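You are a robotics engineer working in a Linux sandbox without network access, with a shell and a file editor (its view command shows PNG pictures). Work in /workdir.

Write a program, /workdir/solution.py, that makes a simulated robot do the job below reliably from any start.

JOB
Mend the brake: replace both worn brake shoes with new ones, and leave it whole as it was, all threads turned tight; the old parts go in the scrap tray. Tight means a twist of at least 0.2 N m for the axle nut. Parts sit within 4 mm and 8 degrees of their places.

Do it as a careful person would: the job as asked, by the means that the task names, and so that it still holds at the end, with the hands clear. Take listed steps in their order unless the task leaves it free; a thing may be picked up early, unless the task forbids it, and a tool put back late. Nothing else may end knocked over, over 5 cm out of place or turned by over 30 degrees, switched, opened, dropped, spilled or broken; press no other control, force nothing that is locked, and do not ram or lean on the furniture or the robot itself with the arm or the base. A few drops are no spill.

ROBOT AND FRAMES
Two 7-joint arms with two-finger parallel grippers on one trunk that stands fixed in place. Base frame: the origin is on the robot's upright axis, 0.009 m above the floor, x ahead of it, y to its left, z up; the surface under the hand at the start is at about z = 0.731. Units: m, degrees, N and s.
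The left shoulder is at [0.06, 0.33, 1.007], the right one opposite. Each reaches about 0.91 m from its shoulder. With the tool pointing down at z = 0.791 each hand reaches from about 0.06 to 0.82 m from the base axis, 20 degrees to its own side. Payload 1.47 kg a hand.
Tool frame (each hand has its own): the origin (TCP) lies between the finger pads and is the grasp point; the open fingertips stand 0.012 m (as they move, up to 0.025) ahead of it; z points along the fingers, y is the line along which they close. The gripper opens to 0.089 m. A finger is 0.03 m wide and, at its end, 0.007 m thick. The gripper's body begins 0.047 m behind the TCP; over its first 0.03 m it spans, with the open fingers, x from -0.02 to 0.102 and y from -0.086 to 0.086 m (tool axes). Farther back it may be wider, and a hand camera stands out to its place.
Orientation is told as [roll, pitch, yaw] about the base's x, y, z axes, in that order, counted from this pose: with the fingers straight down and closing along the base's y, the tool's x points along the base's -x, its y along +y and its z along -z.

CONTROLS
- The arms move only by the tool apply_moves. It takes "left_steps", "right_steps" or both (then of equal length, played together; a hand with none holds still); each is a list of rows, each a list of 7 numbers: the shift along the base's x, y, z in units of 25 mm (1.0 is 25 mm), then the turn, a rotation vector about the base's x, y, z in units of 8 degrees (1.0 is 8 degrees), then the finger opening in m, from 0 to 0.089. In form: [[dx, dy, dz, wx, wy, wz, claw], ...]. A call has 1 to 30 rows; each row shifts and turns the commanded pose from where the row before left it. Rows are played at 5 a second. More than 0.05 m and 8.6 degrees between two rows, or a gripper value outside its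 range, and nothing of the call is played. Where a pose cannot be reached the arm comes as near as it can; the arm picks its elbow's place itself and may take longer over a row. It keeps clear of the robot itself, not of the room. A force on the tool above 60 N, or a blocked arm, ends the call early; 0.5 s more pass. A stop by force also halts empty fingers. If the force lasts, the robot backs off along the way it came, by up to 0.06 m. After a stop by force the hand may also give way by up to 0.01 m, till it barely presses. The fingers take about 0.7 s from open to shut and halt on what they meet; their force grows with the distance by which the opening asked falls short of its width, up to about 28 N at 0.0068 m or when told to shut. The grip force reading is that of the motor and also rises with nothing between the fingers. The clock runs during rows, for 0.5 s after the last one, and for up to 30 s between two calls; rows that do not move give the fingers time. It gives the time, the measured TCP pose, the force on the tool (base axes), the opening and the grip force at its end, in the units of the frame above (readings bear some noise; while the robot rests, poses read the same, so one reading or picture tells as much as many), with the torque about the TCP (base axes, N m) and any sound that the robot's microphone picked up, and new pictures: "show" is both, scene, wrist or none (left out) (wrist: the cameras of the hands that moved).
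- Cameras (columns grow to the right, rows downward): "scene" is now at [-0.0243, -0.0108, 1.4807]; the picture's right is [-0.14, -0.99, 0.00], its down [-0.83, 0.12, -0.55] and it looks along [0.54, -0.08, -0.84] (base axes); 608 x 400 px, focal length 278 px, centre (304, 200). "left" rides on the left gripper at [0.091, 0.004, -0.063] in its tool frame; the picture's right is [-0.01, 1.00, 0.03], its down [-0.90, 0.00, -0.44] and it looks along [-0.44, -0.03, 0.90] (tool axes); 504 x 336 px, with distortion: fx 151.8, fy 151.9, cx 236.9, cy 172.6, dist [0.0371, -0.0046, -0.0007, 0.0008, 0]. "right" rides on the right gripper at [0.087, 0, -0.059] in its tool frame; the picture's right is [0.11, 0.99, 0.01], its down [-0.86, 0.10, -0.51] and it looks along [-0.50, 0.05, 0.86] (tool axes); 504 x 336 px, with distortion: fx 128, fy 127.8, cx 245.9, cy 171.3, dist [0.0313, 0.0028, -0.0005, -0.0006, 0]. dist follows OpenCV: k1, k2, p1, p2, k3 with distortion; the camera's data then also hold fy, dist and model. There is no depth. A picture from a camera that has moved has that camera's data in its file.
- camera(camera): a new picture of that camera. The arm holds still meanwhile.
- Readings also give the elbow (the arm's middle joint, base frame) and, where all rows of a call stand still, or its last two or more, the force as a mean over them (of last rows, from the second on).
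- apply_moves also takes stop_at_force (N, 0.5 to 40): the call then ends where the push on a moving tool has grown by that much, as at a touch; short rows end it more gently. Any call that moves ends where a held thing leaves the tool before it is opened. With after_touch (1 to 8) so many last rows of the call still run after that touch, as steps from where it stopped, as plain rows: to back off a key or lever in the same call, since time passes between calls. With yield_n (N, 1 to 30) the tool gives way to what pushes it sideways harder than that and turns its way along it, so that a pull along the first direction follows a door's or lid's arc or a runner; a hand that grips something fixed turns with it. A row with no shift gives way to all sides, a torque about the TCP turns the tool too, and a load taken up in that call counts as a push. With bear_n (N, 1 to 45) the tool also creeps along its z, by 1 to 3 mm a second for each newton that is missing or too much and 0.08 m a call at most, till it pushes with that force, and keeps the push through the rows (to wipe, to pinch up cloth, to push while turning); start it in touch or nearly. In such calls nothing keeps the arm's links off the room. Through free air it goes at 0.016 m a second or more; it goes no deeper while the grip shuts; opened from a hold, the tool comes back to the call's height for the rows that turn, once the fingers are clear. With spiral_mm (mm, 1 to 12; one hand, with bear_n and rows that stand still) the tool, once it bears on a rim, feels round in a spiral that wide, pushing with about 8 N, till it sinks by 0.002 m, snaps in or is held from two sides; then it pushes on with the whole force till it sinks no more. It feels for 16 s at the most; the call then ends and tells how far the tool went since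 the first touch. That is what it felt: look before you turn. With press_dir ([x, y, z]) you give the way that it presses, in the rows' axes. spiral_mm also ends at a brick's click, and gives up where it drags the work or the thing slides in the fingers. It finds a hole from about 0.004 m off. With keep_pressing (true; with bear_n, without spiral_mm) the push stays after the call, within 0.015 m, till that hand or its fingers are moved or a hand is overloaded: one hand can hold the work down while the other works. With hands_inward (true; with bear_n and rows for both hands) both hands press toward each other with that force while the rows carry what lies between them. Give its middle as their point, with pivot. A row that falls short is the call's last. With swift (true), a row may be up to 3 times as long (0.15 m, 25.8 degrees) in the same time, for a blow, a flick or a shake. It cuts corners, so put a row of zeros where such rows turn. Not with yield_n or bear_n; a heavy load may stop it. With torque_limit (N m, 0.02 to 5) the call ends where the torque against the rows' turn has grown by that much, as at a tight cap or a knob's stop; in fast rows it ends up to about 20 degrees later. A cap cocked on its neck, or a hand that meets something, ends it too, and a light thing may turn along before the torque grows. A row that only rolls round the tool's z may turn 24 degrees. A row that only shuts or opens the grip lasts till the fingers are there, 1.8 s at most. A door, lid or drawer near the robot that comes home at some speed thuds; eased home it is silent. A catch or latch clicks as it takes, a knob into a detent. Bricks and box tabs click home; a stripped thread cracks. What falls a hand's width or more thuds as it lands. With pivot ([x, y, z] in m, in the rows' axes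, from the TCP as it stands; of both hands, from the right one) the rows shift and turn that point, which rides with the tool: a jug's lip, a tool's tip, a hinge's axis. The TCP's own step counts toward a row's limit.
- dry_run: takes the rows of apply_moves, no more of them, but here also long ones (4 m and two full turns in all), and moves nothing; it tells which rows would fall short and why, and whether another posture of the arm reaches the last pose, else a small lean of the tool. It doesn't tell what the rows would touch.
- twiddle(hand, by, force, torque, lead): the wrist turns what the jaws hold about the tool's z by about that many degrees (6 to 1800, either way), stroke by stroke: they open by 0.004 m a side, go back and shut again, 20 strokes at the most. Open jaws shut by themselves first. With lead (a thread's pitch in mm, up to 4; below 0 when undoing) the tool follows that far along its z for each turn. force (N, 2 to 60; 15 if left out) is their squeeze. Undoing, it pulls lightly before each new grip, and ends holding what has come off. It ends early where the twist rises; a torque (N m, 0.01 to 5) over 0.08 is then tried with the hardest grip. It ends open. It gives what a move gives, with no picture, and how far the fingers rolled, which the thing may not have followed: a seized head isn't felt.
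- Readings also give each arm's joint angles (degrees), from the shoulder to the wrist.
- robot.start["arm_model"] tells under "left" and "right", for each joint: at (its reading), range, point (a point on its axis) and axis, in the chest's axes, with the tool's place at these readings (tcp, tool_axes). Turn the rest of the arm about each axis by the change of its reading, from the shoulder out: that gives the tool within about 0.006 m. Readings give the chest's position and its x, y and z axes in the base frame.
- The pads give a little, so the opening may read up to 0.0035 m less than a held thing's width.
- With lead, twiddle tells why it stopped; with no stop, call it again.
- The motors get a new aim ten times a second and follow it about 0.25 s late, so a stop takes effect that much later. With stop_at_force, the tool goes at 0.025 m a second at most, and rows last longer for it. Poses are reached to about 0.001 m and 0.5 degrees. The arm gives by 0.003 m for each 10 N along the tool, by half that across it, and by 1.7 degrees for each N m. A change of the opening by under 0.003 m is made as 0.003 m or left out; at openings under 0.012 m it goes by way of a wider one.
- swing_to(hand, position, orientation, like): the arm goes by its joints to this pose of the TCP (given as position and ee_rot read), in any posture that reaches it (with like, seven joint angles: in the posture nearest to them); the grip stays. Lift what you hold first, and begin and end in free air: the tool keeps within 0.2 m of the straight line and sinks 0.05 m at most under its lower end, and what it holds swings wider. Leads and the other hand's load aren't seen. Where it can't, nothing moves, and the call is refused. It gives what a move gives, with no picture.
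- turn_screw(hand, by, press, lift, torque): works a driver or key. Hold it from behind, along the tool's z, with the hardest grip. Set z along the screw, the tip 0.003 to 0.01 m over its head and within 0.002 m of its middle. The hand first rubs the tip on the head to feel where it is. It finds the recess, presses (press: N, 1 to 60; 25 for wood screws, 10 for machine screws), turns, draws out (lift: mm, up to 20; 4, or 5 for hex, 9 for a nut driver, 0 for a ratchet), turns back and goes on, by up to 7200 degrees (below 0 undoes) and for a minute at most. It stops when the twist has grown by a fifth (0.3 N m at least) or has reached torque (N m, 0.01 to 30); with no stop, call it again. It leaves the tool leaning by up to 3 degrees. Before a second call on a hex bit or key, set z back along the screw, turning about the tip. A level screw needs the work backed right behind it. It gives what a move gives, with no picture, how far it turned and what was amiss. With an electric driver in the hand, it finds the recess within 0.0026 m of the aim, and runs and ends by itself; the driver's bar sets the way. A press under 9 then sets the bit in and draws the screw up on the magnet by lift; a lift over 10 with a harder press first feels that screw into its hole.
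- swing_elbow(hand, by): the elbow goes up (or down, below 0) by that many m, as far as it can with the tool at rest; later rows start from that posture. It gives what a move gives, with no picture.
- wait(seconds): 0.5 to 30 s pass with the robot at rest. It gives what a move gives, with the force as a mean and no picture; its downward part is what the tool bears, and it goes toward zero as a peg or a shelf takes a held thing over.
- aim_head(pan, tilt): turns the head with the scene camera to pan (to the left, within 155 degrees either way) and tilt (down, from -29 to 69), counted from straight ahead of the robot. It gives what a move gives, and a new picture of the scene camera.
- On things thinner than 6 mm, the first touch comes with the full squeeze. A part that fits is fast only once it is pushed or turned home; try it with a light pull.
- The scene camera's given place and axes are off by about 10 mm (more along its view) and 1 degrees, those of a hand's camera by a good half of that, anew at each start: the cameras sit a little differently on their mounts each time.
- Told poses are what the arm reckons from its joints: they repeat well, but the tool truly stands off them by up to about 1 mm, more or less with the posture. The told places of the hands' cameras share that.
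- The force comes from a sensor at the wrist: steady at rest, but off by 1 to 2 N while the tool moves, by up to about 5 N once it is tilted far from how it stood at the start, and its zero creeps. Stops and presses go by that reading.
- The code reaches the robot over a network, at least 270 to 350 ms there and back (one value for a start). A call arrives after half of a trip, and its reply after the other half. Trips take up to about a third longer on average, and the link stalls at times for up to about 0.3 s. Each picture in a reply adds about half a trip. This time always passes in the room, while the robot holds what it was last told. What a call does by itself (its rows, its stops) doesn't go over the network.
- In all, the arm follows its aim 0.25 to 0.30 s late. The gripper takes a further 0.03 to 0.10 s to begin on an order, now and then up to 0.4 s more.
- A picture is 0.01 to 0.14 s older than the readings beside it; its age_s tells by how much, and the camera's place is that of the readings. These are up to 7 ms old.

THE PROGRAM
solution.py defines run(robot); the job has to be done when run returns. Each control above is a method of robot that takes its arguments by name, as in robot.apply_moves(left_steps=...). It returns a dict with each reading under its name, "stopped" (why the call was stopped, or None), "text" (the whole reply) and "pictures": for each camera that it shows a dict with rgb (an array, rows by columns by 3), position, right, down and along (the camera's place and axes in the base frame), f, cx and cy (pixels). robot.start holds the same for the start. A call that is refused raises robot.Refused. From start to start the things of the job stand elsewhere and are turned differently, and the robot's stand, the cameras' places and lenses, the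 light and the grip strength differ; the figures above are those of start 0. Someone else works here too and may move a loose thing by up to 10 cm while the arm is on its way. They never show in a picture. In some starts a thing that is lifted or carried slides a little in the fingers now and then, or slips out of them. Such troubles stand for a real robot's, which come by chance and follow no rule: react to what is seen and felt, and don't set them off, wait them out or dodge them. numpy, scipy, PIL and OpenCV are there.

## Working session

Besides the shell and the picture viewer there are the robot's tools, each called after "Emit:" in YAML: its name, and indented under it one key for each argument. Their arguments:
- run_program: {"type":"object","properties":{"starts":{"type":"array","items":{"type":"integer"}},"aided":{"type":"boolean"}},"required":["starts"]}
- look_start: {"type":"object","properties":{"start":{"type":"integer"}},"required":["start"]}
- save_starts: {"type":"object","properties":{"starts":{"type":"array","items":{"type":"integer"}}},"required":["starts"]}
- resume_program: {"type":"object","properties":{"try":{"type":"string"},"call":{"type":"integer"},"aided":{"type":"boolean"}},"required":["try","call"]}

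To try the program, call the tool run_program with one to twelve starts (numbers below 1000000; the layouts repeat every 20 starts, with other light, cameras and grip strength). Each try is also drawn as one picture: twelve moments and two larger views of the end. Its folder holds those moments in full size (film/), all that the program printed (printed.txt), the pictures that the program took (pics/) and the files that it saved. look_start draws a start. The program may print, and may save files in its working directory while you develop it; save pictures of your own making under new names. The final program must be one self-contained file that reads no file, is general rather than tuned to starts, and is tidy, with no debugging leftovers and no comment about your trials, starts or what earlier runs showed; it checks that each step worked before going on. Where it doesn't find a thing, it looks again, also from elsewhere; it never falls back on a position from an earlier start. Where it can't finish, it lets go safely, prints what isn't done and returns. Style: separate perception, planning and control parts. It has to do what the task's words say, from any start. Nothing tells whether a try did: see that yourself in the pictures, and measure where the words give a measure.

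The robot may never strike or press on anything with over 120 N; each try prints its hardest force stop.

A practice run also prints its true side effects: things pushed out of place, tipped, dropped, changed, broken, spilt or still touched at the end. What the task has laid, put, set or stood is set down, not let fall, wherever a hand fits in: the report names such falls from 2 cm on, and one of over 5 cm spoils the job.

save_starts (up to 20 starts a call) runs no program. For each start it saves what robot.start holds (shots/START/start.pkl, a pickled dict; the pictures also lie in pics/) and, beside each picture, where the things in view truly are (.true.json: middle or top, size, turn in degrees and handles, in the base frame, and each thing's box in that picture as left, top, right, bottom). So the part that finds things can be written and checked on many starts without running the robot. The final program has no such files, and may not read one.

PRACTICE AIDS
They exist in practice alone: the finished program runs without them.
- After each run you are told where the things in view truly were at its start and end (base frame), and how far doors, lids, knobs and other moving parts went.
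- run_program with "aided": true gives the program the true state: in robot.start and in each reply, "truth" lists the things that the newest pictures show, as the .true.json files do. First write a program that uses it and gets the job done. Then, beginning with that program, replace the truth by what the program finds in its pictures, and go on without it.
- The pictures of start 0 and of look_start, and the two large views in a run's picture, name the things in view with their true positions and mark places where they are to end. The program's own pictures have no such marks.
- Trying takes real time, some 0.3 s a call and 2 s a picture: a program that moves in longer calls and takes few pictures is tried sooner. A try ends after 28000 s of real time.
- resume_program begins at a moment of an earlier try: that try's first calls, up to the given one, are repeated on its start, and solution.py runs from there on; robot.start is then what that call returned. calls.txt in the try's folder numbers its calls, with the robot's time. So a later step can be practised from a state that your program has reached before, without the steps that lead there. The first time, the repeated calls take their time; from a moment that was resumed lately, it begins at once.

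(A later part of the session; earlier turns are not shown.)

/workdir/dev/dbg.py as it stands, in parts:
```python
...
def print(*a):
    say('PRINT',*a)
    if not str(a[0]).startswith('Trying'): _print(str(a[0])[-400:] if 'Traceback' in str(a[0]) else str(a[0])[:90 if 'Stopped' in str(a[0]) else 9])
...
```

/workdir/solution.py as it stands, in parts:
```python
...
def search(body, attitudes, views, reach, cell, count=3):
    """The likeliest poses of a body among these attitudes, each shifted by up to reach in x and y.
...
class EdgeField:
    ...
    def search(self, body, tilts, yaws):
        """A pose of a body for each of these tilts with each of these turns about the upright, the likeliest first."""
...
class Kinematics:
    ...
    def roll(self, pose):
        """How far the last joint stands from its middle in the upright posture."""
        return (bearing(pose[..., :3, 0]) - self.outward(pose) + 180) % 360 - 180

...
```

View /workdir/dev/m.png

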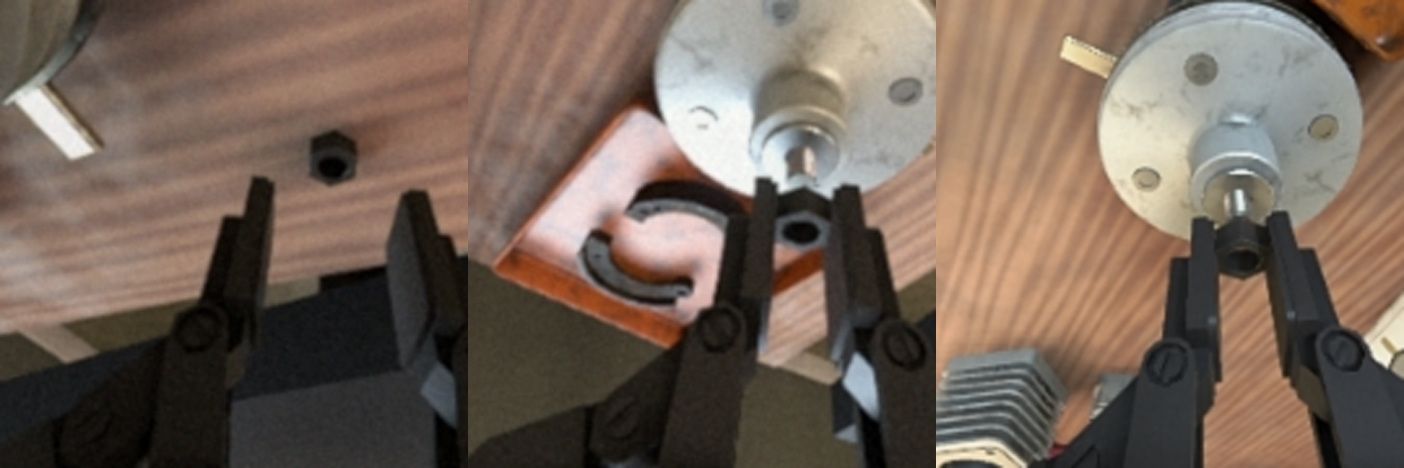

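```bash
cd /workdir; md5sum solution.py dev/final_048.py; python - <<'EOF'
import re,glob,numpy as np
for d in sorted(glob.glob('runs/04[47]_start*')+glob.glob('runs/03[89]_start*')):
    try: L=open(d+'/moves.txt').read().splitlines()
    except: continue
    zs=[];us=[];roll=[]
    for i,l in enumerate(L):
        m=re.search(r'pos \[([^\]]*)\]',l)
        if not m: continue
        z=float(m.group(1).split()[2])
        if 'seek' in l: zs=[z]; roll=[]
        if 'screw_on/twiddle' in l:
            zs.append(z); r=re.search(r'rolled: (-?[\d.]+)',l); roll.append(float(r.group(1)) if r else 0)
        if 'unscrew/twiddle' in l:
            if not us: us=[float(re.search(r'pos \[([^\]]*)\]',L[i-1]).group(1).split()[2])]
            us.append(z)
    if zs: print(d[5:], 'on', np.round(np.diff(zs),1), 'sum %.1f'%(zs[-1]-zs[0]), 'turns %.1f'%(sum(roll)/360), '| end vs first grip %.1f'%(zs[-1]-us[0]), '| off', np.round(np.diff(us),1))
EOF
```

```text
d484c5ed75184cfdace9c679cbd8be01  solution.py
d484c5ed75184cfdace9c679cbd8be01  dev/final_048.py
038_start60 on [-3.  -4.4 -4.  -2.9 -1. ] sum -15.3 turns 7.3 | end vs first grip -4.7 | off [3.5 4.4 9.8]
038_start65 on [-2.7 -2.  -2.5 -2.3 -2. ] sum -11.5 turns 6.7 | end vs first grip -2.2 | off [4.1 3.2 9. ]
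038_start68 on [-2.8 -2.7 -2.2 -2.3 -0.2] sum -10.2 turns 6.4 | end vs first grip -4.8 | off [4.  4.4 6.6]
038_start72 on [-2.  -2.  -2.4 -1.6 -1.3] sum -9.3 turns 7.0 | end vs first grip -1.7 | off [2.9 3.  6.6]
038_start73 on [-2.5 -2.7 -3.2 -2.2  0. ] sum -10.6 turns 6.3 | end vs first grip -3.1 | off [3.4 3.5 8.6]
038_start74 on [-2.8 -3.1 -1.7 -3.4 -2. ] sum -13.0 turns 6.9 | end vs first grip -4.2 | off [3.8 4.1 8.3]
038_start75 on [-2.8 -2.7 -2.6 -2.4] sum -10.5 turns 5.7 | end vs first grip -4.2 | off [3.1 8.3]
038_start76 on [-1.9 -2.6 -2.6 -1.9] sum -9.0 turns 5.4 | end vs first grip -3.7 | off [3.5 3.3 5.4]
038_start77 on [-2.9 -1.9 -3.  -2.1 -0.1] sum -10.0 turns 6.3 | end vs first grip -4.0 | off [5.  3.1 6.5]
038_start78 on [-2.9 -2.  -2.3 -2.8 -2.2] sum -12.2 turns 7.2 | end vs first grip -1.3 | off [2.7 4.3 8.2]
038_start79 on [-3.8 -3.2 -3.4 -2.3  0.1] sum -12.6 turns 6.4 | end vs first grip -3.8 | off [4.2 4.1 7.9]
038_start80 on [-2.6 -3.1 -3.  -2.2 -1.9] sum -12.8 turns 7.2 | end vs first grip -4.0 | off [4.5 4.  8.3]
039_start81 on [-2.9 -3.7 -3.5 -2.3  4.7] sum -7.7 turns 6.0 | end vs first grip 0.4 | off [6.5 7.5 6.7]
039_start82 on [-2.2 -2.7 -2.1 -2.5 -2.9] sum -12.4 turns 7.2 | end vs first grip -2.2 | off [3.5 3.4 2.3 5.3]
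039_start83 on [-2.8 -2.4 -2.5 -2.9  0.7] sum -9.9 turns 6.5 | end vs first grip -1.5 | off [3.  4.2 7.8]
039_start84 on [-2.5 -2.3 -2.9 -2.8  1.7] sum -8.8 turns 6.3 | end vs first grip -1.9 | off [3.3 3.3 6. ]
039_start85 on [-2.  -3.  -2.  -2.3  0.2] sum -9.1 turns 6.7 | end vs first grip -0.3 | off [3.6 2.4 8.4]
039_start86 on [-2.2 -2.5 -2.7 -1.4] sum -8.8 turns 5.5 | end vs first grip -2.4 | off [3.5 3.3 5.6]
039_start87 on [-1.8 -3.  -2.  -0.4] sum -7.2 turns 5.4 | end vs first grip -1.0 | off [3.3 9.3]
039_start88 on [-2.3 -2.2 -2.9 -2.1  1. ] sum -8.5 turns 6.4 | end vs first grip -0.5 | off [3.  4.5 6.8]
039_start89 on [-3.  -3.3 -1.7  1.2] sum -6.8 turns 5.7 | end vs first grip -1.7 | off [4.6 3.7 5.8]
039_start90 on [-2.3 -2.3 -2.4 -2.1  0.8] sum -8.3 turns 6.7 | end vs first grip -1.8 | off [3.1 4.1 7.1]
039_start91 on [-2.6 -2.3 -3.2 -2.9 -0.3] sum -11.3 turns 7.1 | end vs first grip 0.1 | off [4.2 3.6 3.  5.7]
039_start92 on [-2.7 -2.8 -2.4 -2.1 -1.4] sum -11.4 turns 7.1 | end vs first grip -4.5 | off [2.6 3.8 7.8]
044_start109 on [-2.2 -2.5 -2.7 -1.4] sum -8.8 turns 5.7 | end vs first grip -2.8 | off [3.9 4.  6.1]
044_start117 on [-3.7 -3.3 -2.6  1.9  1.6] sum -6.1 turns 6.2 | end vs first grip -0.8 | off [3.5 3.9 7.1]
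044_start118 on [-3.  -2.6 -2.5 -3.  -0.9] sum -12.0 turns 7.2 | end vs first grip -2.8 | off [4.2 4.3 8.6]
044_start119 on [-3.1 -3.  -2.1 -1.7  0.4] sum -9.5 turns 6.4 | end vs first grip -0.2 | off [4.  3.3 7.9]
044_start120 on [-2.7 -2.8 -2.7 -2.9 -0.1] sum -11.2 turns 7.3 | end vs first grip -1.6 | off [3.5 3.3 8.2]
044_start121 on [-2.7 -2.3 -2.1 -2.8  1.2] sum -8.7 turns 6.0 | end vs first grip -0.3 | off [4.3 3.6 6.5]
044_start122 on [-3.1 -2.  -2.9 -2.3 -1.8] sum -12.1 turns 7.3 | end vs first grip -2.4 | off [4.1 2.9 3.2 6.6]
044_start123 on [-2.9 -2.6 -2.7 -2.   1.2] sum -9.0 turns 6.5 | end vs first grip -0.4 | off [2.5 4.5 7.7]
044_start129 on [-2.2 -2.6 -1.9 -2.4] sum -9.1 turns 5.7 | end vs first grip -2.0 | off [3.7 3.5 6. ]
044_start132 on [-2.4 -2.2 -2.5 -2.1  0.3] sum -8.9 turns 7.0 | end vs first grip -3.0 | off [3.6 3.9 8. ]
044_start134 on [-1.7 -3.1 -3.2 -3.2  0.9] sum -10.3 turns 6.9 | end vs first grip -1.0 | off [3.4 4.1 8.7]
044_start149 on [-1.8 -3.1 -1.8 -2.1] sum -8.8 turns 5.7 | end vs first grip -1.3 | off [5.1 3.  6. ]
047_start207 on [-2.4 -1.7 -2.5 -0.2] sum -6.8 turns 5.4 | end vs first grip -1.1 | off [3.6 7.4]
047_start212 on [-1.9 -2.1 -1.9 -2.4 -2.1] sum -10.4 turns 7.2 | end vs first grip -2.0 | off [4.1 3.9 7.9]
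047_start213 on [-2.3 -1.1 -1.3 -2.5 -0.7] sum -7.9 turns 6.2 | end vs first grip -0.3 | off [3.8 4.8 8.5]
047_start214 on [-2.4 -3.3 -2.9 -2.8  0.4] sum -11.0 turns 6.8 | end vs first grip -1.6 | off [3.4 4.6 7.7]
047_start215 on [-2.8 -2.4 -2.8  1.3] sum -6.7 turns 5.7 | end vs first grip -3.3 | off [3.6 9.5]
047_start216 on [-2.2 -3.1 -3.1  0.4] sum -8.0 turns 5.3 | end vs first grip -0.9 | off [3.4 3.2 5.5]
047_start217 on [-2.  -2.8 -3.8 -1.6  2.8] sum -7.4 turns 6.2 | end vs first grip -1.5 | off [3.2 3.2 7.3]
047_start218 on [-2.2 -2.1 -2.9 -2.3 -2.2] sum -11.7 turns 7.3 | end vs first grip -1.6 | off [3.  4.  7.5]
047_start219 on [-1.7 -2.9 -2.6 -2.3  1. ] sum -8.5 turns 6.4 | end vs first grip -0.5 | off [3.7 3.2 6.6]
047_start221 on [-3.2 -3.2 -2.9 -0.8  2.4] sum -7.7 turns 6.0 | end vs first grip -0.8 | off [4.3 5.  6.6]
047_start227 on [-1.9 -2.6 -2.8 -1.9] sum -9.2 turns 5.4 | end vs first grip -2.8 | off [4.1 9.2]
047_start247 on [-1.9 -2.1 -2.6 -1.7] sum -8.3 turns 5.4 | end vs first grip -0.8 | off [3.7 9.7]
```

Emit:
run_program:
  starts: [312,313,314,315,316,317,318,319,320,321,322,323]

```text
start 312: the program ran to its end; ended at 1268 s after 396 calls; force stops 0; side effects: none; picture: runs/050_start312/film.png
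truly, at the start (base frame, m): new brake shoe middle [0.527, -0.206, 0.742], turned -107.0 degrees; new brake shoe middle [0.505, -0.109, 0.742], turned -81.0 degrees; ribbed alloy drum middle [0.449, 0.025, 0.794], turned -87.0 degrees; axle washer middle [0.449, 0.025, 0.826], turned -87.0 degrees; axle nut middle [0.449, 0.025, 0.837], turned -82.0 degrees; scrap top [0.434, 0.235, 0.735], turned -78.0 degrees; cylinder barrel middle [0.356, -0.363, 0.769], turned -76.0 degrees; scrap tray middle [0.434, 0.235, 0.746], turned -78.0 degrees; cylinder head middle [0.581, -0.333, 0.753], turned -62.0 degrees; head washer middle [0.341, -0.479, 0.762], turned -87.0 degrees
truly, at the end (base frame, m): ribbed alloy drum middle [0.45, 0.025, 0.794], turned -87.0 degrees; axle washer middle [0.449, 0.026, 0.826], turned -27.0 degrees; axle nut middle [0.449, 0.025, 0.834], turned 166.0 degrees; worn brake shoe middle [0.425, 0.286, 0.746], turned 96.0 degrees; worn brake shoe middle [0.446, 0.189, 0.746], turned -75.0 degrees; scrap top [0.434, 0.235, 0.735], turned -78.0 degrees; head washer middle [0.341, -0.479, 0.762], turned -87.0 degrees; head washer middle [0.344, -0.527, 0.762], turned -87.0 degrees; head washer middle [0.347, -0.575, 0.762], turned -87.0 degrees; spark plug middle [0.397, -0.572, 0.773], turned -87.0 degrees; cylinder barrel middle [0.356, -0.363, 0.769], turned -76.0 degrees; reed valve middle [0.402, -0.668, 0.753], turned -87.0 degrees
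The brake has its new shoes and is closed tight; the worn shoes lie in the scrap tray.

start 313: the program ran to its end; ended at 1224 s after 401 calls; force stops 0; side effects: none; picture: runs/050_start313/film.png
truly, at the start (base frame, m): new brake shoe middle [0.438, -0.237, 0.754], turned 64.0 degrees; new brake shoe middle [0.605, -0.101, 0.754], turned -75.0 degrees; ribbed alloy drum middle [0.538, -0.002, 0.805], turned -82.0 degrees; axle washer middle [0.538, -0.002, 0.836], turned -82.0 degrees; axle nut middle [0.538, -0.002, 0.845], turned -98.0 degrees; scrap top [0.517, 0.199, 0.746], turned -73.0 degrees; scrap tray middle [0.517, 0.199, 0.756], turned -73.0 degrees; cylinder barrel middle [0.529, -0.363, 0.785], turned -112.0 degrees
truly, at the end (base frame, m): ribbed alloy drum middle [0.538, -0.002, 0.805], turned -82.0 degrees; axle washer middle [0.538, -0.002, 0.836], turned -52.0 degrees; axle nut middle [0.538, -0.002, 0.843], turned -178.0 degrees; worn brake shoe middle [0.506, 0.237, 0.758], turned 99.0 degrees; worn brake shoe middle [0.531, 0.15, 0.758], turned 111.0 degrees; scrap top [0.517, 0.199, 0.746], turned -73.0 degrees; head washer middle [0.472, -0.513, 0.774], turned -82.0 degrees; head washer middle [0.478, -0.561, 0.774], turned -82.0 degrees; head washer middle [0.485, -0.608, 0.774], turned -82.0 degrees; dowel pin middle [0.521, -0.506, 0.767], turned -82.0 degrees; dowel pin middle [0.528, -0.554, 0.767], turned -82.0 degrees; cylinder barrel middle [0.529, -0.363, 0.785], turned -112.0 degrees; spark plug middle [0.534, -0.602, 0.785], turned -82.0 degrees
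The brake has its new shoes and is closed tight; the worn shoes lie in the scrap tray.

start 314: the program ran to its end; ended at 1550 s after 491 calls; force stops 1, the hardest at 60 N; side effects: none; picture: runs/050_start314/film.png
truly, at the start (base frame, m): new brake shoe middle [0.48, -0.248, 0.754], turned -90.0 degrees; new brake shoe middle [0.425, -0.14, 0.754], turned -68.0 degrees; ribbed alloy drum middle [0.452, 0.007, 0.809], turned -89.0 degrees; axle washer middle [0.452, 0.007, 0.842], turned -89.0 degrees; axle nut middle [0.452, 0.007, 0.852], turned -3.0 degrees; scrap top [0.441, 0.219, 0.746], turned -92.0 degrees; cylinder barrel middle [0.328, -0.385, 0.782], turned -85.0 degrees; cylinder head middle [0.484, -0.404, 0.764], turned -104.0 degrees; scrap tray middle [0.441, 0.219, 0.756], turned -92.0 degrees; dowel pin middle [0.373, -0.492, 0.766], turned -89.0 degrees; head washer middle [0.323, -0.492, 0.774], turned -89.0 degrees
truly, at the end (base frame, m): ribbed alloy drum middle [0.452, 0.006, 0.809], turned -89.0 degrees; axle washer middle [0.451, 0.008, 0.842], turned -100.0 degrees; axle nut middle [0.452, 0.007, 0.85], turned 177.0 degrees; worn brake shoe middle [0.443, 0.258, 0.758], turned 93.0 degrees; worn brake shoe middle [0.44, 0.169, 0.758], turned 88.0 degrees; scrap top [0.441, 0.219, 0.746], turned -92.0 degrees; head washer middle [0.323, -0.492, 0.774], turned -89.0 degrees; head washer middle [0.324, -0.54, 0.774], turned -89.0 degrees; cylinder barrel middle [0.328, -0.385, 0.782], turned -85.0 degrees; head washer middle [0.325, -0.588, 0.774], turned -89.0 degrees; spark plug middle [0.375, -0.588, 0.785], turned -89.0 degrees; reed valve middle [0.377, -0.684, 0.764], turned -89.0 degrees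; cylinder head middle [0.484, -0.404, 0.764], turned -104.0 degrees
Trying again: the washer slipped out of the fingers.
Trying again: the worn right shoe slipped out of the fingers.
Trying again: the new right shoe slipped out of the fingers.
Trying again: the axle nut slipped out of the fingers.
The brake has its new shoes and is closed tight; the worn shoes lie in the scrap tray.

start 315: the program ran to its end; ended at 1159 s after 394 calls; force stops 0; side effects: none; picture: runs/050_start315/film.png
truly, at the start (base frame, m): new brake shoe middle [0.643, -0.228, 0.757], turned -69.0 degrees; new brake shoe middle [0.593, -0.114, 0.757], turned -72.0 degrees; ribbed alloy drum middle [0.581, 0.011, 0.811], turned -79.0 degrees; axle washer middle [0.581, 0.011, 0.845], turned -79.0 degrees; axle nut middle [0.581, 0.011, 0.855], turned -137.0 degrees; scrap top [0.537, 0.211, 0.749], turned -80.0 degrees; scrap tray middle [0.537, 0.211, 0.758], turned -80.0 degrees; cylinder barrel middle [0.554, -0.34, 0.786], turned -38.0 degrees
truly, at the end (base frame, m): ribbed alloy drum middle [0.581, 0.011, 0.811], turned -79.0 degrees; axle washer middle [0.581, 0.011, 0.845], turned -79.0 degrees; axle nut middle [0.581, 0.011, 0.852], turned 18.0 degrees; worn brake shoe middle [0.529, 0.261, 0.761], turned -79.0 degrees; worn brake shoe middle [0.545, 0.162, 0.761], turned 98.0 degrees; scrap top [0.537, 0.211, 0.749], turned -80.0 degrees; head washer middle [0.539, -0.503, 0.777], turned -79.0 degrees; head washer middle [0.548, -0.55, 0.777], turned -79.0 degrees; head washer middle [0.557, -0.598, 0.777], turned -79.0 degrees; cylinder barrel middle [0.554, -0.34, 0.786], turned -38.0 degrees
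The brake has its new shoes and is closed tight; the worn shoes lie in the scrap tray.

start 316: the program ran to its end; ended at 1220 s after 405 calls; force stops 0; side effects: none; picture: runs/050_start316/film.png
truly, at the start (base frame, m): new brake shoe middle [0.589, -0.192, 0.759], turned 100.0 degrees; new brake shoe middle [0.631, -0.068, 0.759], turned -67.0 degrees; ribbed alloy drum middle [0.559, 0.043, 0.81], turned -75.0 degrees; axle washer middle [0.559, 0.043, 0.842], turned -75.0 degrees; axle nut middle [0.559, 0.043, 0.851], turned -53.0 degrees; scrap top [0.511, 0.245, 0.752], turned -72.0 degrees; cylinder barrel middle [0.552, -0.332, 0.789], turned -93.0 degrees; scrap tray middle [0.511, 0.245, 0.763], turned -72.0 degrees; head washer middle [0.553, -0.472, 0.779], turned -75.0 degrees
truly, at the end (base frame, m): ribbed alloy drum middle [0.559, 0.043, 0.81], turned -75.0 degrees; axle washer middle [0.56, 0.043, 0.842], turned 14.0 degrees; axle nut middle [0.559, 0.043, 0.849], turned 2.0 degrees; worn brake shoe middle [0.494, 0.292, 0.763], turned -72.0 degrees; worn brake shoe middle [0.525, 0.206, 0.763], turned -77.0 degrees; scrap top [0.511, 0.245, 0.752], turned -72.0 degrees; head washer middle [0.565, -0.518, 0.779], turned -75.0 degrees; head washer middle [0.577, -0.565, 0.779], turned -75.0 degrees; cylinder barrel middle [0.552, -0.332, 0.789], turned -93.0 degrees
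The brake has its new shoes and is closed tight; the worn shoes lie in the scrap tray.

start 317: the program ran to its end; ended at 1380 s after 460 calls; force stops 0; side effects: none; picture: runs/050_start317/film.png
truly, at the start (base frame, m): new brake shoe middle [0.435, -0.191, 0.75], turned -20.0 degrees; new brake shoe middle [0.532, -0.079, 0.75], turned -105.0 degrees; ribbed alloy drum middle [0.51, 0.09, 0.801], turned -81.0 degrees; axle washer middle [0.51, 0.09, 0.832], turned -81.0 degrees; axle nut middle [0.51, 0.09, 0.842], turned 62.0 degrees; scrap top [0.492, 0.29, 0.742], turned -73.0 degrees; scrap tray middle [0.492, 0.29, 0.752], turned -73.0 degrees; cylinder barrel middle [0.5, -0.308, 0.777], turned -80.0 degrees
truly, at the end (base frame, m): ribbed alloy drum middle [0.509, 0.091, 0.801], turned -81.0 degrees; axle washer middle [0.509, 0.09, 0.832], turned 68.0 degrees; axle nut middle [0.51, 0.09, 0.84], turned 15.0 degrees; worn brake shoe middle [0.497, 0.237, 0.754], turned 108.0 degrees; worn brake shoe middle [0.48, 0.327, 0.754], turned 111.0 degrees; scrap top [0.492, 0.29, 0.742], turned -73.0 degrees; head washer middle [0.461, -0.469, 0.77], turned -81.0 degrees; head washer middle [0.454, -0.422, 0.77], turned -81.0 degrees; head washer middle [0.469, -0.517, 0.77], turned -81.0 degrees; spark plug middle [0.518, -0.509, 0.781], turned -81.0 degrees; dowel pin middle [0.511, -0.462, 0.763], turned -81.0 degrees; dowel pin middle [0.503, -0.414, 0.763], turned -81.0 degrees; cylinder barrel middle [0.5, -0.308, 0.777], turned -80.0 degrees; reed valve middle [0.533, -0.604, 0.761], turned -81.0 degrees; scrap tray middle [0.492, 0.29, 0.752], turned -73.0 degrees
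Trying again: the drum is not where it was.
The brake has its new shoes and is closed tight; the worn shoes lie in the scrap tray.

start 318: the program ran to its end; ended at 1351 s after 417 calls; force stops 0; side effects: none; picture: runs/050_start318/film.png
truly, at the start (base frame, m): new brake shoe middle [0.683, -0.215, 0.743], turned 95.0 degrees; new brake shoe middle [0.623, -0.106, 0.743], turned -80.0 degrees; ribbed alloy drum middle [0.667, 0.009, 0.798], turned -81.0 degrees; axle washer middle [0.667, 0.009, 0.832], turned -81.0 degrees; axle nut middle [0.667, 0.009, 0.842], turned 108.0 degrees; scrap top [0.638, 0.222, 0.736], turned -84.0 degrees; scrap tray middle [0.638, 0.222, 0.746], turned -84.0 degrees
truly, at the end (base frame, m): ribbed alloy drum middle [0.667, 0.01, 0.798], turned -81.0 degrees; axle washer middle [0.667, 0.009, 0.832], turned -21.0 degrees; axle nut middle [0.667, 0.009, 0.839], turned -126.0 degrees; worn brake shoe middle [0.639, 0.272, 0.747], turned -80.0 degrees; worn brake shoe middle [0.641, 0.172, 0.747], turned 97.0 degrees; scrap top [0.638, 0.222, 0.736], turned -84.0 degrees
The brake has its new shoes and is closed tight; the worn shoes lie in the scrap tray.

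start 319: the program ran to its end; ended at 1364 s after 435 calls; force stops 0; side effects: none; picture: runs/050_start319/film.png
truly, at the start (base frame, m): new brake shoe middle [0.605, -0.21, 0.756], turned 179.0 degrees; new brake shoe middle [0.439, -0.125, 0.756], turned -74.0 degrees; ribbed alloy drum middle [0.531, 0.028, 0.807], turned -86.0 degrees; axle washer middle [0.531, 0.028, 0.839], turned -86.0 degrees; axle nut middle [0.531, 0.028, 0.848], turned -96.0 degrees; scrap top [0.485, 0.238, 0.749], turned -69.0 degrees; cylinder barrel middle [0.494, -0.367, 0.784], turned -69.0 degrees; scrap tray middle [0.485, 0.238, 0.759], turned -69.0 degrees; brake leaflet middle [0.76, 0.067, 0.88], turned -88.0 degrees; cylinder head middle [0.66, -0.38, 0.767], turned -109.0 degrees; head washer middle [0.431, -0.477, 0.776], turned -86.0 degrees
truly, at the end (base frame, m): ribbed alloy drum middle [0.531, 0.029, 0.807], turned -85.0 degrees; axle washer middle [0.531, 0.028, 0.839], turned -55.0 degrees; axle nut middle [0.531, 0.028, 0.847], turned 169.0 degrees; worn brake shoe middle [0.497, 0.201, 0.76], turned -68.0 degrees; worn brake shoe middle [0.473, 0.276, 0.76], turned -74.0 degrees; scrap top [0.485, 0.238, 0.749], turned -69.0 degrees; head washer middle [0.431, -0.477, 0.776], turned -86.0 degrees; head washer middle [0.435, -0.525, 0.776], turned -86.0 degrees; head washer middle [0.438, -0.573, 0.776], turned -86.0 degrees; dowel pin middle [0.481, -0.474, 0.769], turned -86.0 degrees; dowel pin middle [0.485, -0.522, 0.769], turned -86.0 degrees; spark plug middle [0.488, -0.569, 0.787], turned -86.0 degrees; cylinder barrel middle [0.494, -0.367, 0.784], turned -69.0 degrees; reed valve middle [0.495, -0.665, 0.767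], turned -86.0 degrees
The brake has its new shoes and is closed tight; the worn shoes lie in the scrap tray.

start 320: the program ran to its end; ended at 1298 s after 406 calls; force stops 0; side effects: none; picture: runs/050_start320/film.png
truly, at the start (base frame, m): new brake shoe middle [0.349, -0.26, 0.743], turned -124.0 degrees; new brake shoe middle [0.379, -0.156, 0.743], turned -112.0 degrees; ribbed alloy drum middle [0.483, 0.0, 0.797], turned -92.0 degrees; axle washer middle [0.483, 0.0, 0.83], turned -92.0 degrees; axle nut middle [0.483, 0.0, 0.84], turned 61.0 degrees; scrap top [0.485, 0.204, 0.735], turned -104.0 degrees; scrap tray middle [0.485, 0.204, 0.744], turned -104.0 degrees; cylinder head middle [0.513, -0.348, 0.753], turned -82.0 degrees; cylinder barrel middle [0.336, -0.381, 0.77], turned -101.0 degrees; brake leaflet middle [0.748, -0.123, 0.863], turned -79.0 degrees; dowel pin middle [0.383, -0.494, 0.755], turned -92.0 degrees; head washer middle [0.333, -0.493, 0.762], turned -92.0 degrees; dowel pin middle [0.382, -0.542, 0.755], turned -92.0 degrees; head washer middle [0.332, -0.541, 0.762], turned -92.0 degrees
truly, at the end (base frame, m): ribbed alloy drum middle [0.484, 0.0, 0.797], turned -91.0 degrees; axle washer middle [0.484, 0.001, 0.83], turned -1.0 degrees; axle nut middle [0.483, 0.0, 0.838], turned -1.0 degrees; worn brake shoe middle [0.496, 0.253, 0.746], turned -106.0 degrees; worn brake shoe middle [0.475, 0.164, 0.746], turned 70.0 degrees; scrap top [0.485, 0.204, 0.735], turned -104.0 degrees; head washer middle [0.333, -0.493, 0.762], turned -92.0 degrees; head washer middle [0.332, -0.541, 0.762], turned -92.0 degrees; cylinder barrel middle [0.336, -0.381, 0.77], turned -101.0 degrees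; head washer middle [0.33, -0.589, 0.762], turned -92.0 degrees; spark plug middle [0.38, -0.59, 0.773], turned -92.0 degrees; reed valve middle [0.378, -0.686, 0.753], turned -92.0 degrees; cylinder head middle [0.513, -0.348, 0.753], turned -82.0 degrees
The brake has its new shoes and is closed tight; the worn shoes lie in the scrap tray.

start 321: the program ran to its end; ended at 1216 s after 394 calls; force stops 0; side effects: none; picture: runs/050_start321/film.png
truly, at the start (base frame, m): new brake shoe middle [0.562, -0.286, 0.756], turned -84.0 degrees; new brake shoe middle [0.393, -0.12, 0.756], turned -82.0 degrees; ribbed alloy drum middle [0.508, -0.027, 0.81], turned -95.0 degrees; axle washer middle [0.508, -0.027, 0.844], turned -95.0 degrees; axle nut middle [0.508, -0.027, 0.854], turned 36.0 degrees; scrap top [0.519, 0.182, 0.748], turned -109.0 degrees; cylinder barrel middle [0.379, -0.347, 0.784], turned -92.0 degrees; scrap tray middle [0.519, 0.182, 0.759], turned -109.0 degrees
truly, at the end (base frame, m): ribbed alloy drum middle [0.508, -0.026, 0.81], turned -95.0 degrees; axle washer middle [0.509, -0.027, 0.844], turned -36.0 degrees; axle nut middle [0.508, -0.027, 0.852], turned -116.0 degrees; worn brake shoe middle [0.536, 0.229, 0.76], turned -109.0 degrees; worn brake shoe middle [0.511, 0.143, 0.76], turned -113.0 degrees; scrap top [0.519, 0.182, 0.748], turned -109.0 degrees; head washer middle [0.326, -0.509, 0.776], turned -95.0 degrees; head washer middle [0.321, -0.557, 0.776], turned -95.0 degrees; head washer middle [0.317, -0.605, 0.776], turned -95.0 degrees; spark plug middle [0.367, -0.609, 0.787], turned -95.0 degrees; cylinder barrel middle [0.379, -0.347, 0.784], turned -92.0 degrees; cylinder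 head middle [0.503, -0.462, 0.766], turned -115.0 degrees; reed valve middle [0.358, -0.705, 0.766], turned -95.0 degrees
The brake has its new shoes and is closed tight; the worn shoes lie in the scrap tray.

start 322: the program ran to its end; ended at 1334 s after 406 calls; force stops 0; side effects: none; picture: runs/050_start322/film.png
truly, at the start (base frame, m): new brake shoe middle [0.482, -0.306, 0.752], turned -54.0 degrees; new brake shoe middle [0.454, -0.206, 0.752], turned -88.0 degrees; ribbed alloy drum middle [0.433, -0.068, 0.805], turned -90.0 degrees; axle washer middle [0.433, -0.068, 0.838], turned -90.0 degrees; axle nut middle [0.433, -0.068, 0.848], turned -51.0 degrees; scrap top [0.424, 0.139, 0.744], turned -98.0 degrees; scrap tray middle [0.424, 0.139, 0.754], turned -98.0 degrees; cylinder head middle [0.54, -0.471, 0.762], turned -67.0 degrees; brake leaflet middle [0.69, -0.141, 0.864], turned -100.0 degrees; cylinder barrel middle [0.285, -0.468, 0.78], turned -78.0 degrees; dowel pin middle [0.347, -0.565, 0.764], turned -90.0 degrees; dowel pin middle [0.347, -0.613, 0.764], turned -90.0 degrees; head washer middle [0.297, -0.613, 0.772], turned -90.0 degrees
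truly, at the end (base frame, m): ribbed alloy drum middle [0.432, -0.068, 0.805], turned -90.0 degrees; axle washer middle [0.433, -0.068, 0.838], turned -60.0 degrees; axle nut middle [0.433, -0.068, 0.846], turned -14.0 degrees; worn brake shoe middle [0.433, 0.189, 0.756], turned -101.0 degrees; worn brake shoe middle [0.418, 0.089, 0.756], turned 87.0 degrees; scrap top [0.424, 0.139, 0.744], turned -98.0 degrees; cylinder barrel middle [0.285, -0.468, 0.78], turned -78.0 degrees; head washer middle [0.297, -0.565, 0.772], turned -90.0 degrees; head washer middle [0.297, -0.613, 0.772], turned -90.0 degrees; head washer middle [0.297, -0.661, 0.772], turned -90.0 degrees; spark plug middle [0.347, -0.661, 0.783], turned -90.0 degrees; cylinder head middle [0.54, -0.471, 0.762], turned -67.0 degrees; reed valve middle [0.347, -0.757, 0.762], turned -90.0 degrees
The brake has its new shoes and is closed tight; the worn shoes lie in the scrap tray.

start 323: the program ran to its end; ended at 1350 s after 437 calls; force stops 0; side effects: none; picture: runs/050_start323/film.png
truly, at the start (base frame, m): new brake shoe middle [0.406, -0.155, 0.759], turned -119.0 degrees; new brake shoe middle [0.471, -0.047, 0.759], turned -71.0 degrees; ribbed alloy drum middle [0.546, 0.099, 0.812], turned -89.0 degrees; axle washer middle [0.546, 0.099, 0.845], turned -89.0 degrees; axle nut middle [0.546, 0.099, 0.854], turned 44.0 degrees; scrap top [0.52, 0.311, 0.751], turned -100.0 degrees; cylinder barrel middle [0.446, -0.278, 0.788], turned -64.0 degrees; scrap tray middle [0.52, 0.311, 0.761], turned -100.0 degrees; cylinder head middle [0.613, -0.223, 0.769], turned -74.0 degrees; head washer middle [0.414, -0.4, 0.779], turned -89.0 degrees; dowel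 pin middle [0.464, -0.399, 0.771], turned -89.0 degrees
truly, at the end (base frame, m): ribbed alloy drum middle [0.546, 0.098, 0.812], turned -89.0 degrees; axle washer middle [0.546, 0.099, 0.845], turned -83.0 degrees; axle nut middle [0.546, 0.099, 0.852], turned -153.0 degrees; worn brake shoe middle [0.514, 0.262, 0.763], turned 76.0 degrees; worn brake shoe middle [0.528, 0.352, 0.763], turned 75.0 degrees; scrap top [0.52, 0.311, 0.751], turned -100.0 degrees; head washer middle [0.415, -0.496, 0.779], turned -89.0 degrees; head washer middle [0.415, -0.448, 0.779], turned -89.0 degrees; head washer middle [0.414, -0.4, 0.779], turned -89.0 degrees; spark plug middle [0.465, -0.495, 0.79], turned -89.0 degrees; dowel pin middle [0.465, -0.447, 0.771], turned -89.0 degrees; dowel pin middle [0.464, -0.399, 0.771], turned -89.0 degrees; reed valve middle [0.466, -0.591, 0.769], turned -89.0 degrees; cylinder barrel middle [0.446, -0.278, 0.788], turned -64.0 degrees; scrap tray middle [0.52, 0.311, 0.761], turned -100.0 degrees
Trying again: the washer is not where it was.
The brake has its new shoes and is closed tight; the worn shoes lie in the scrap tray.
```

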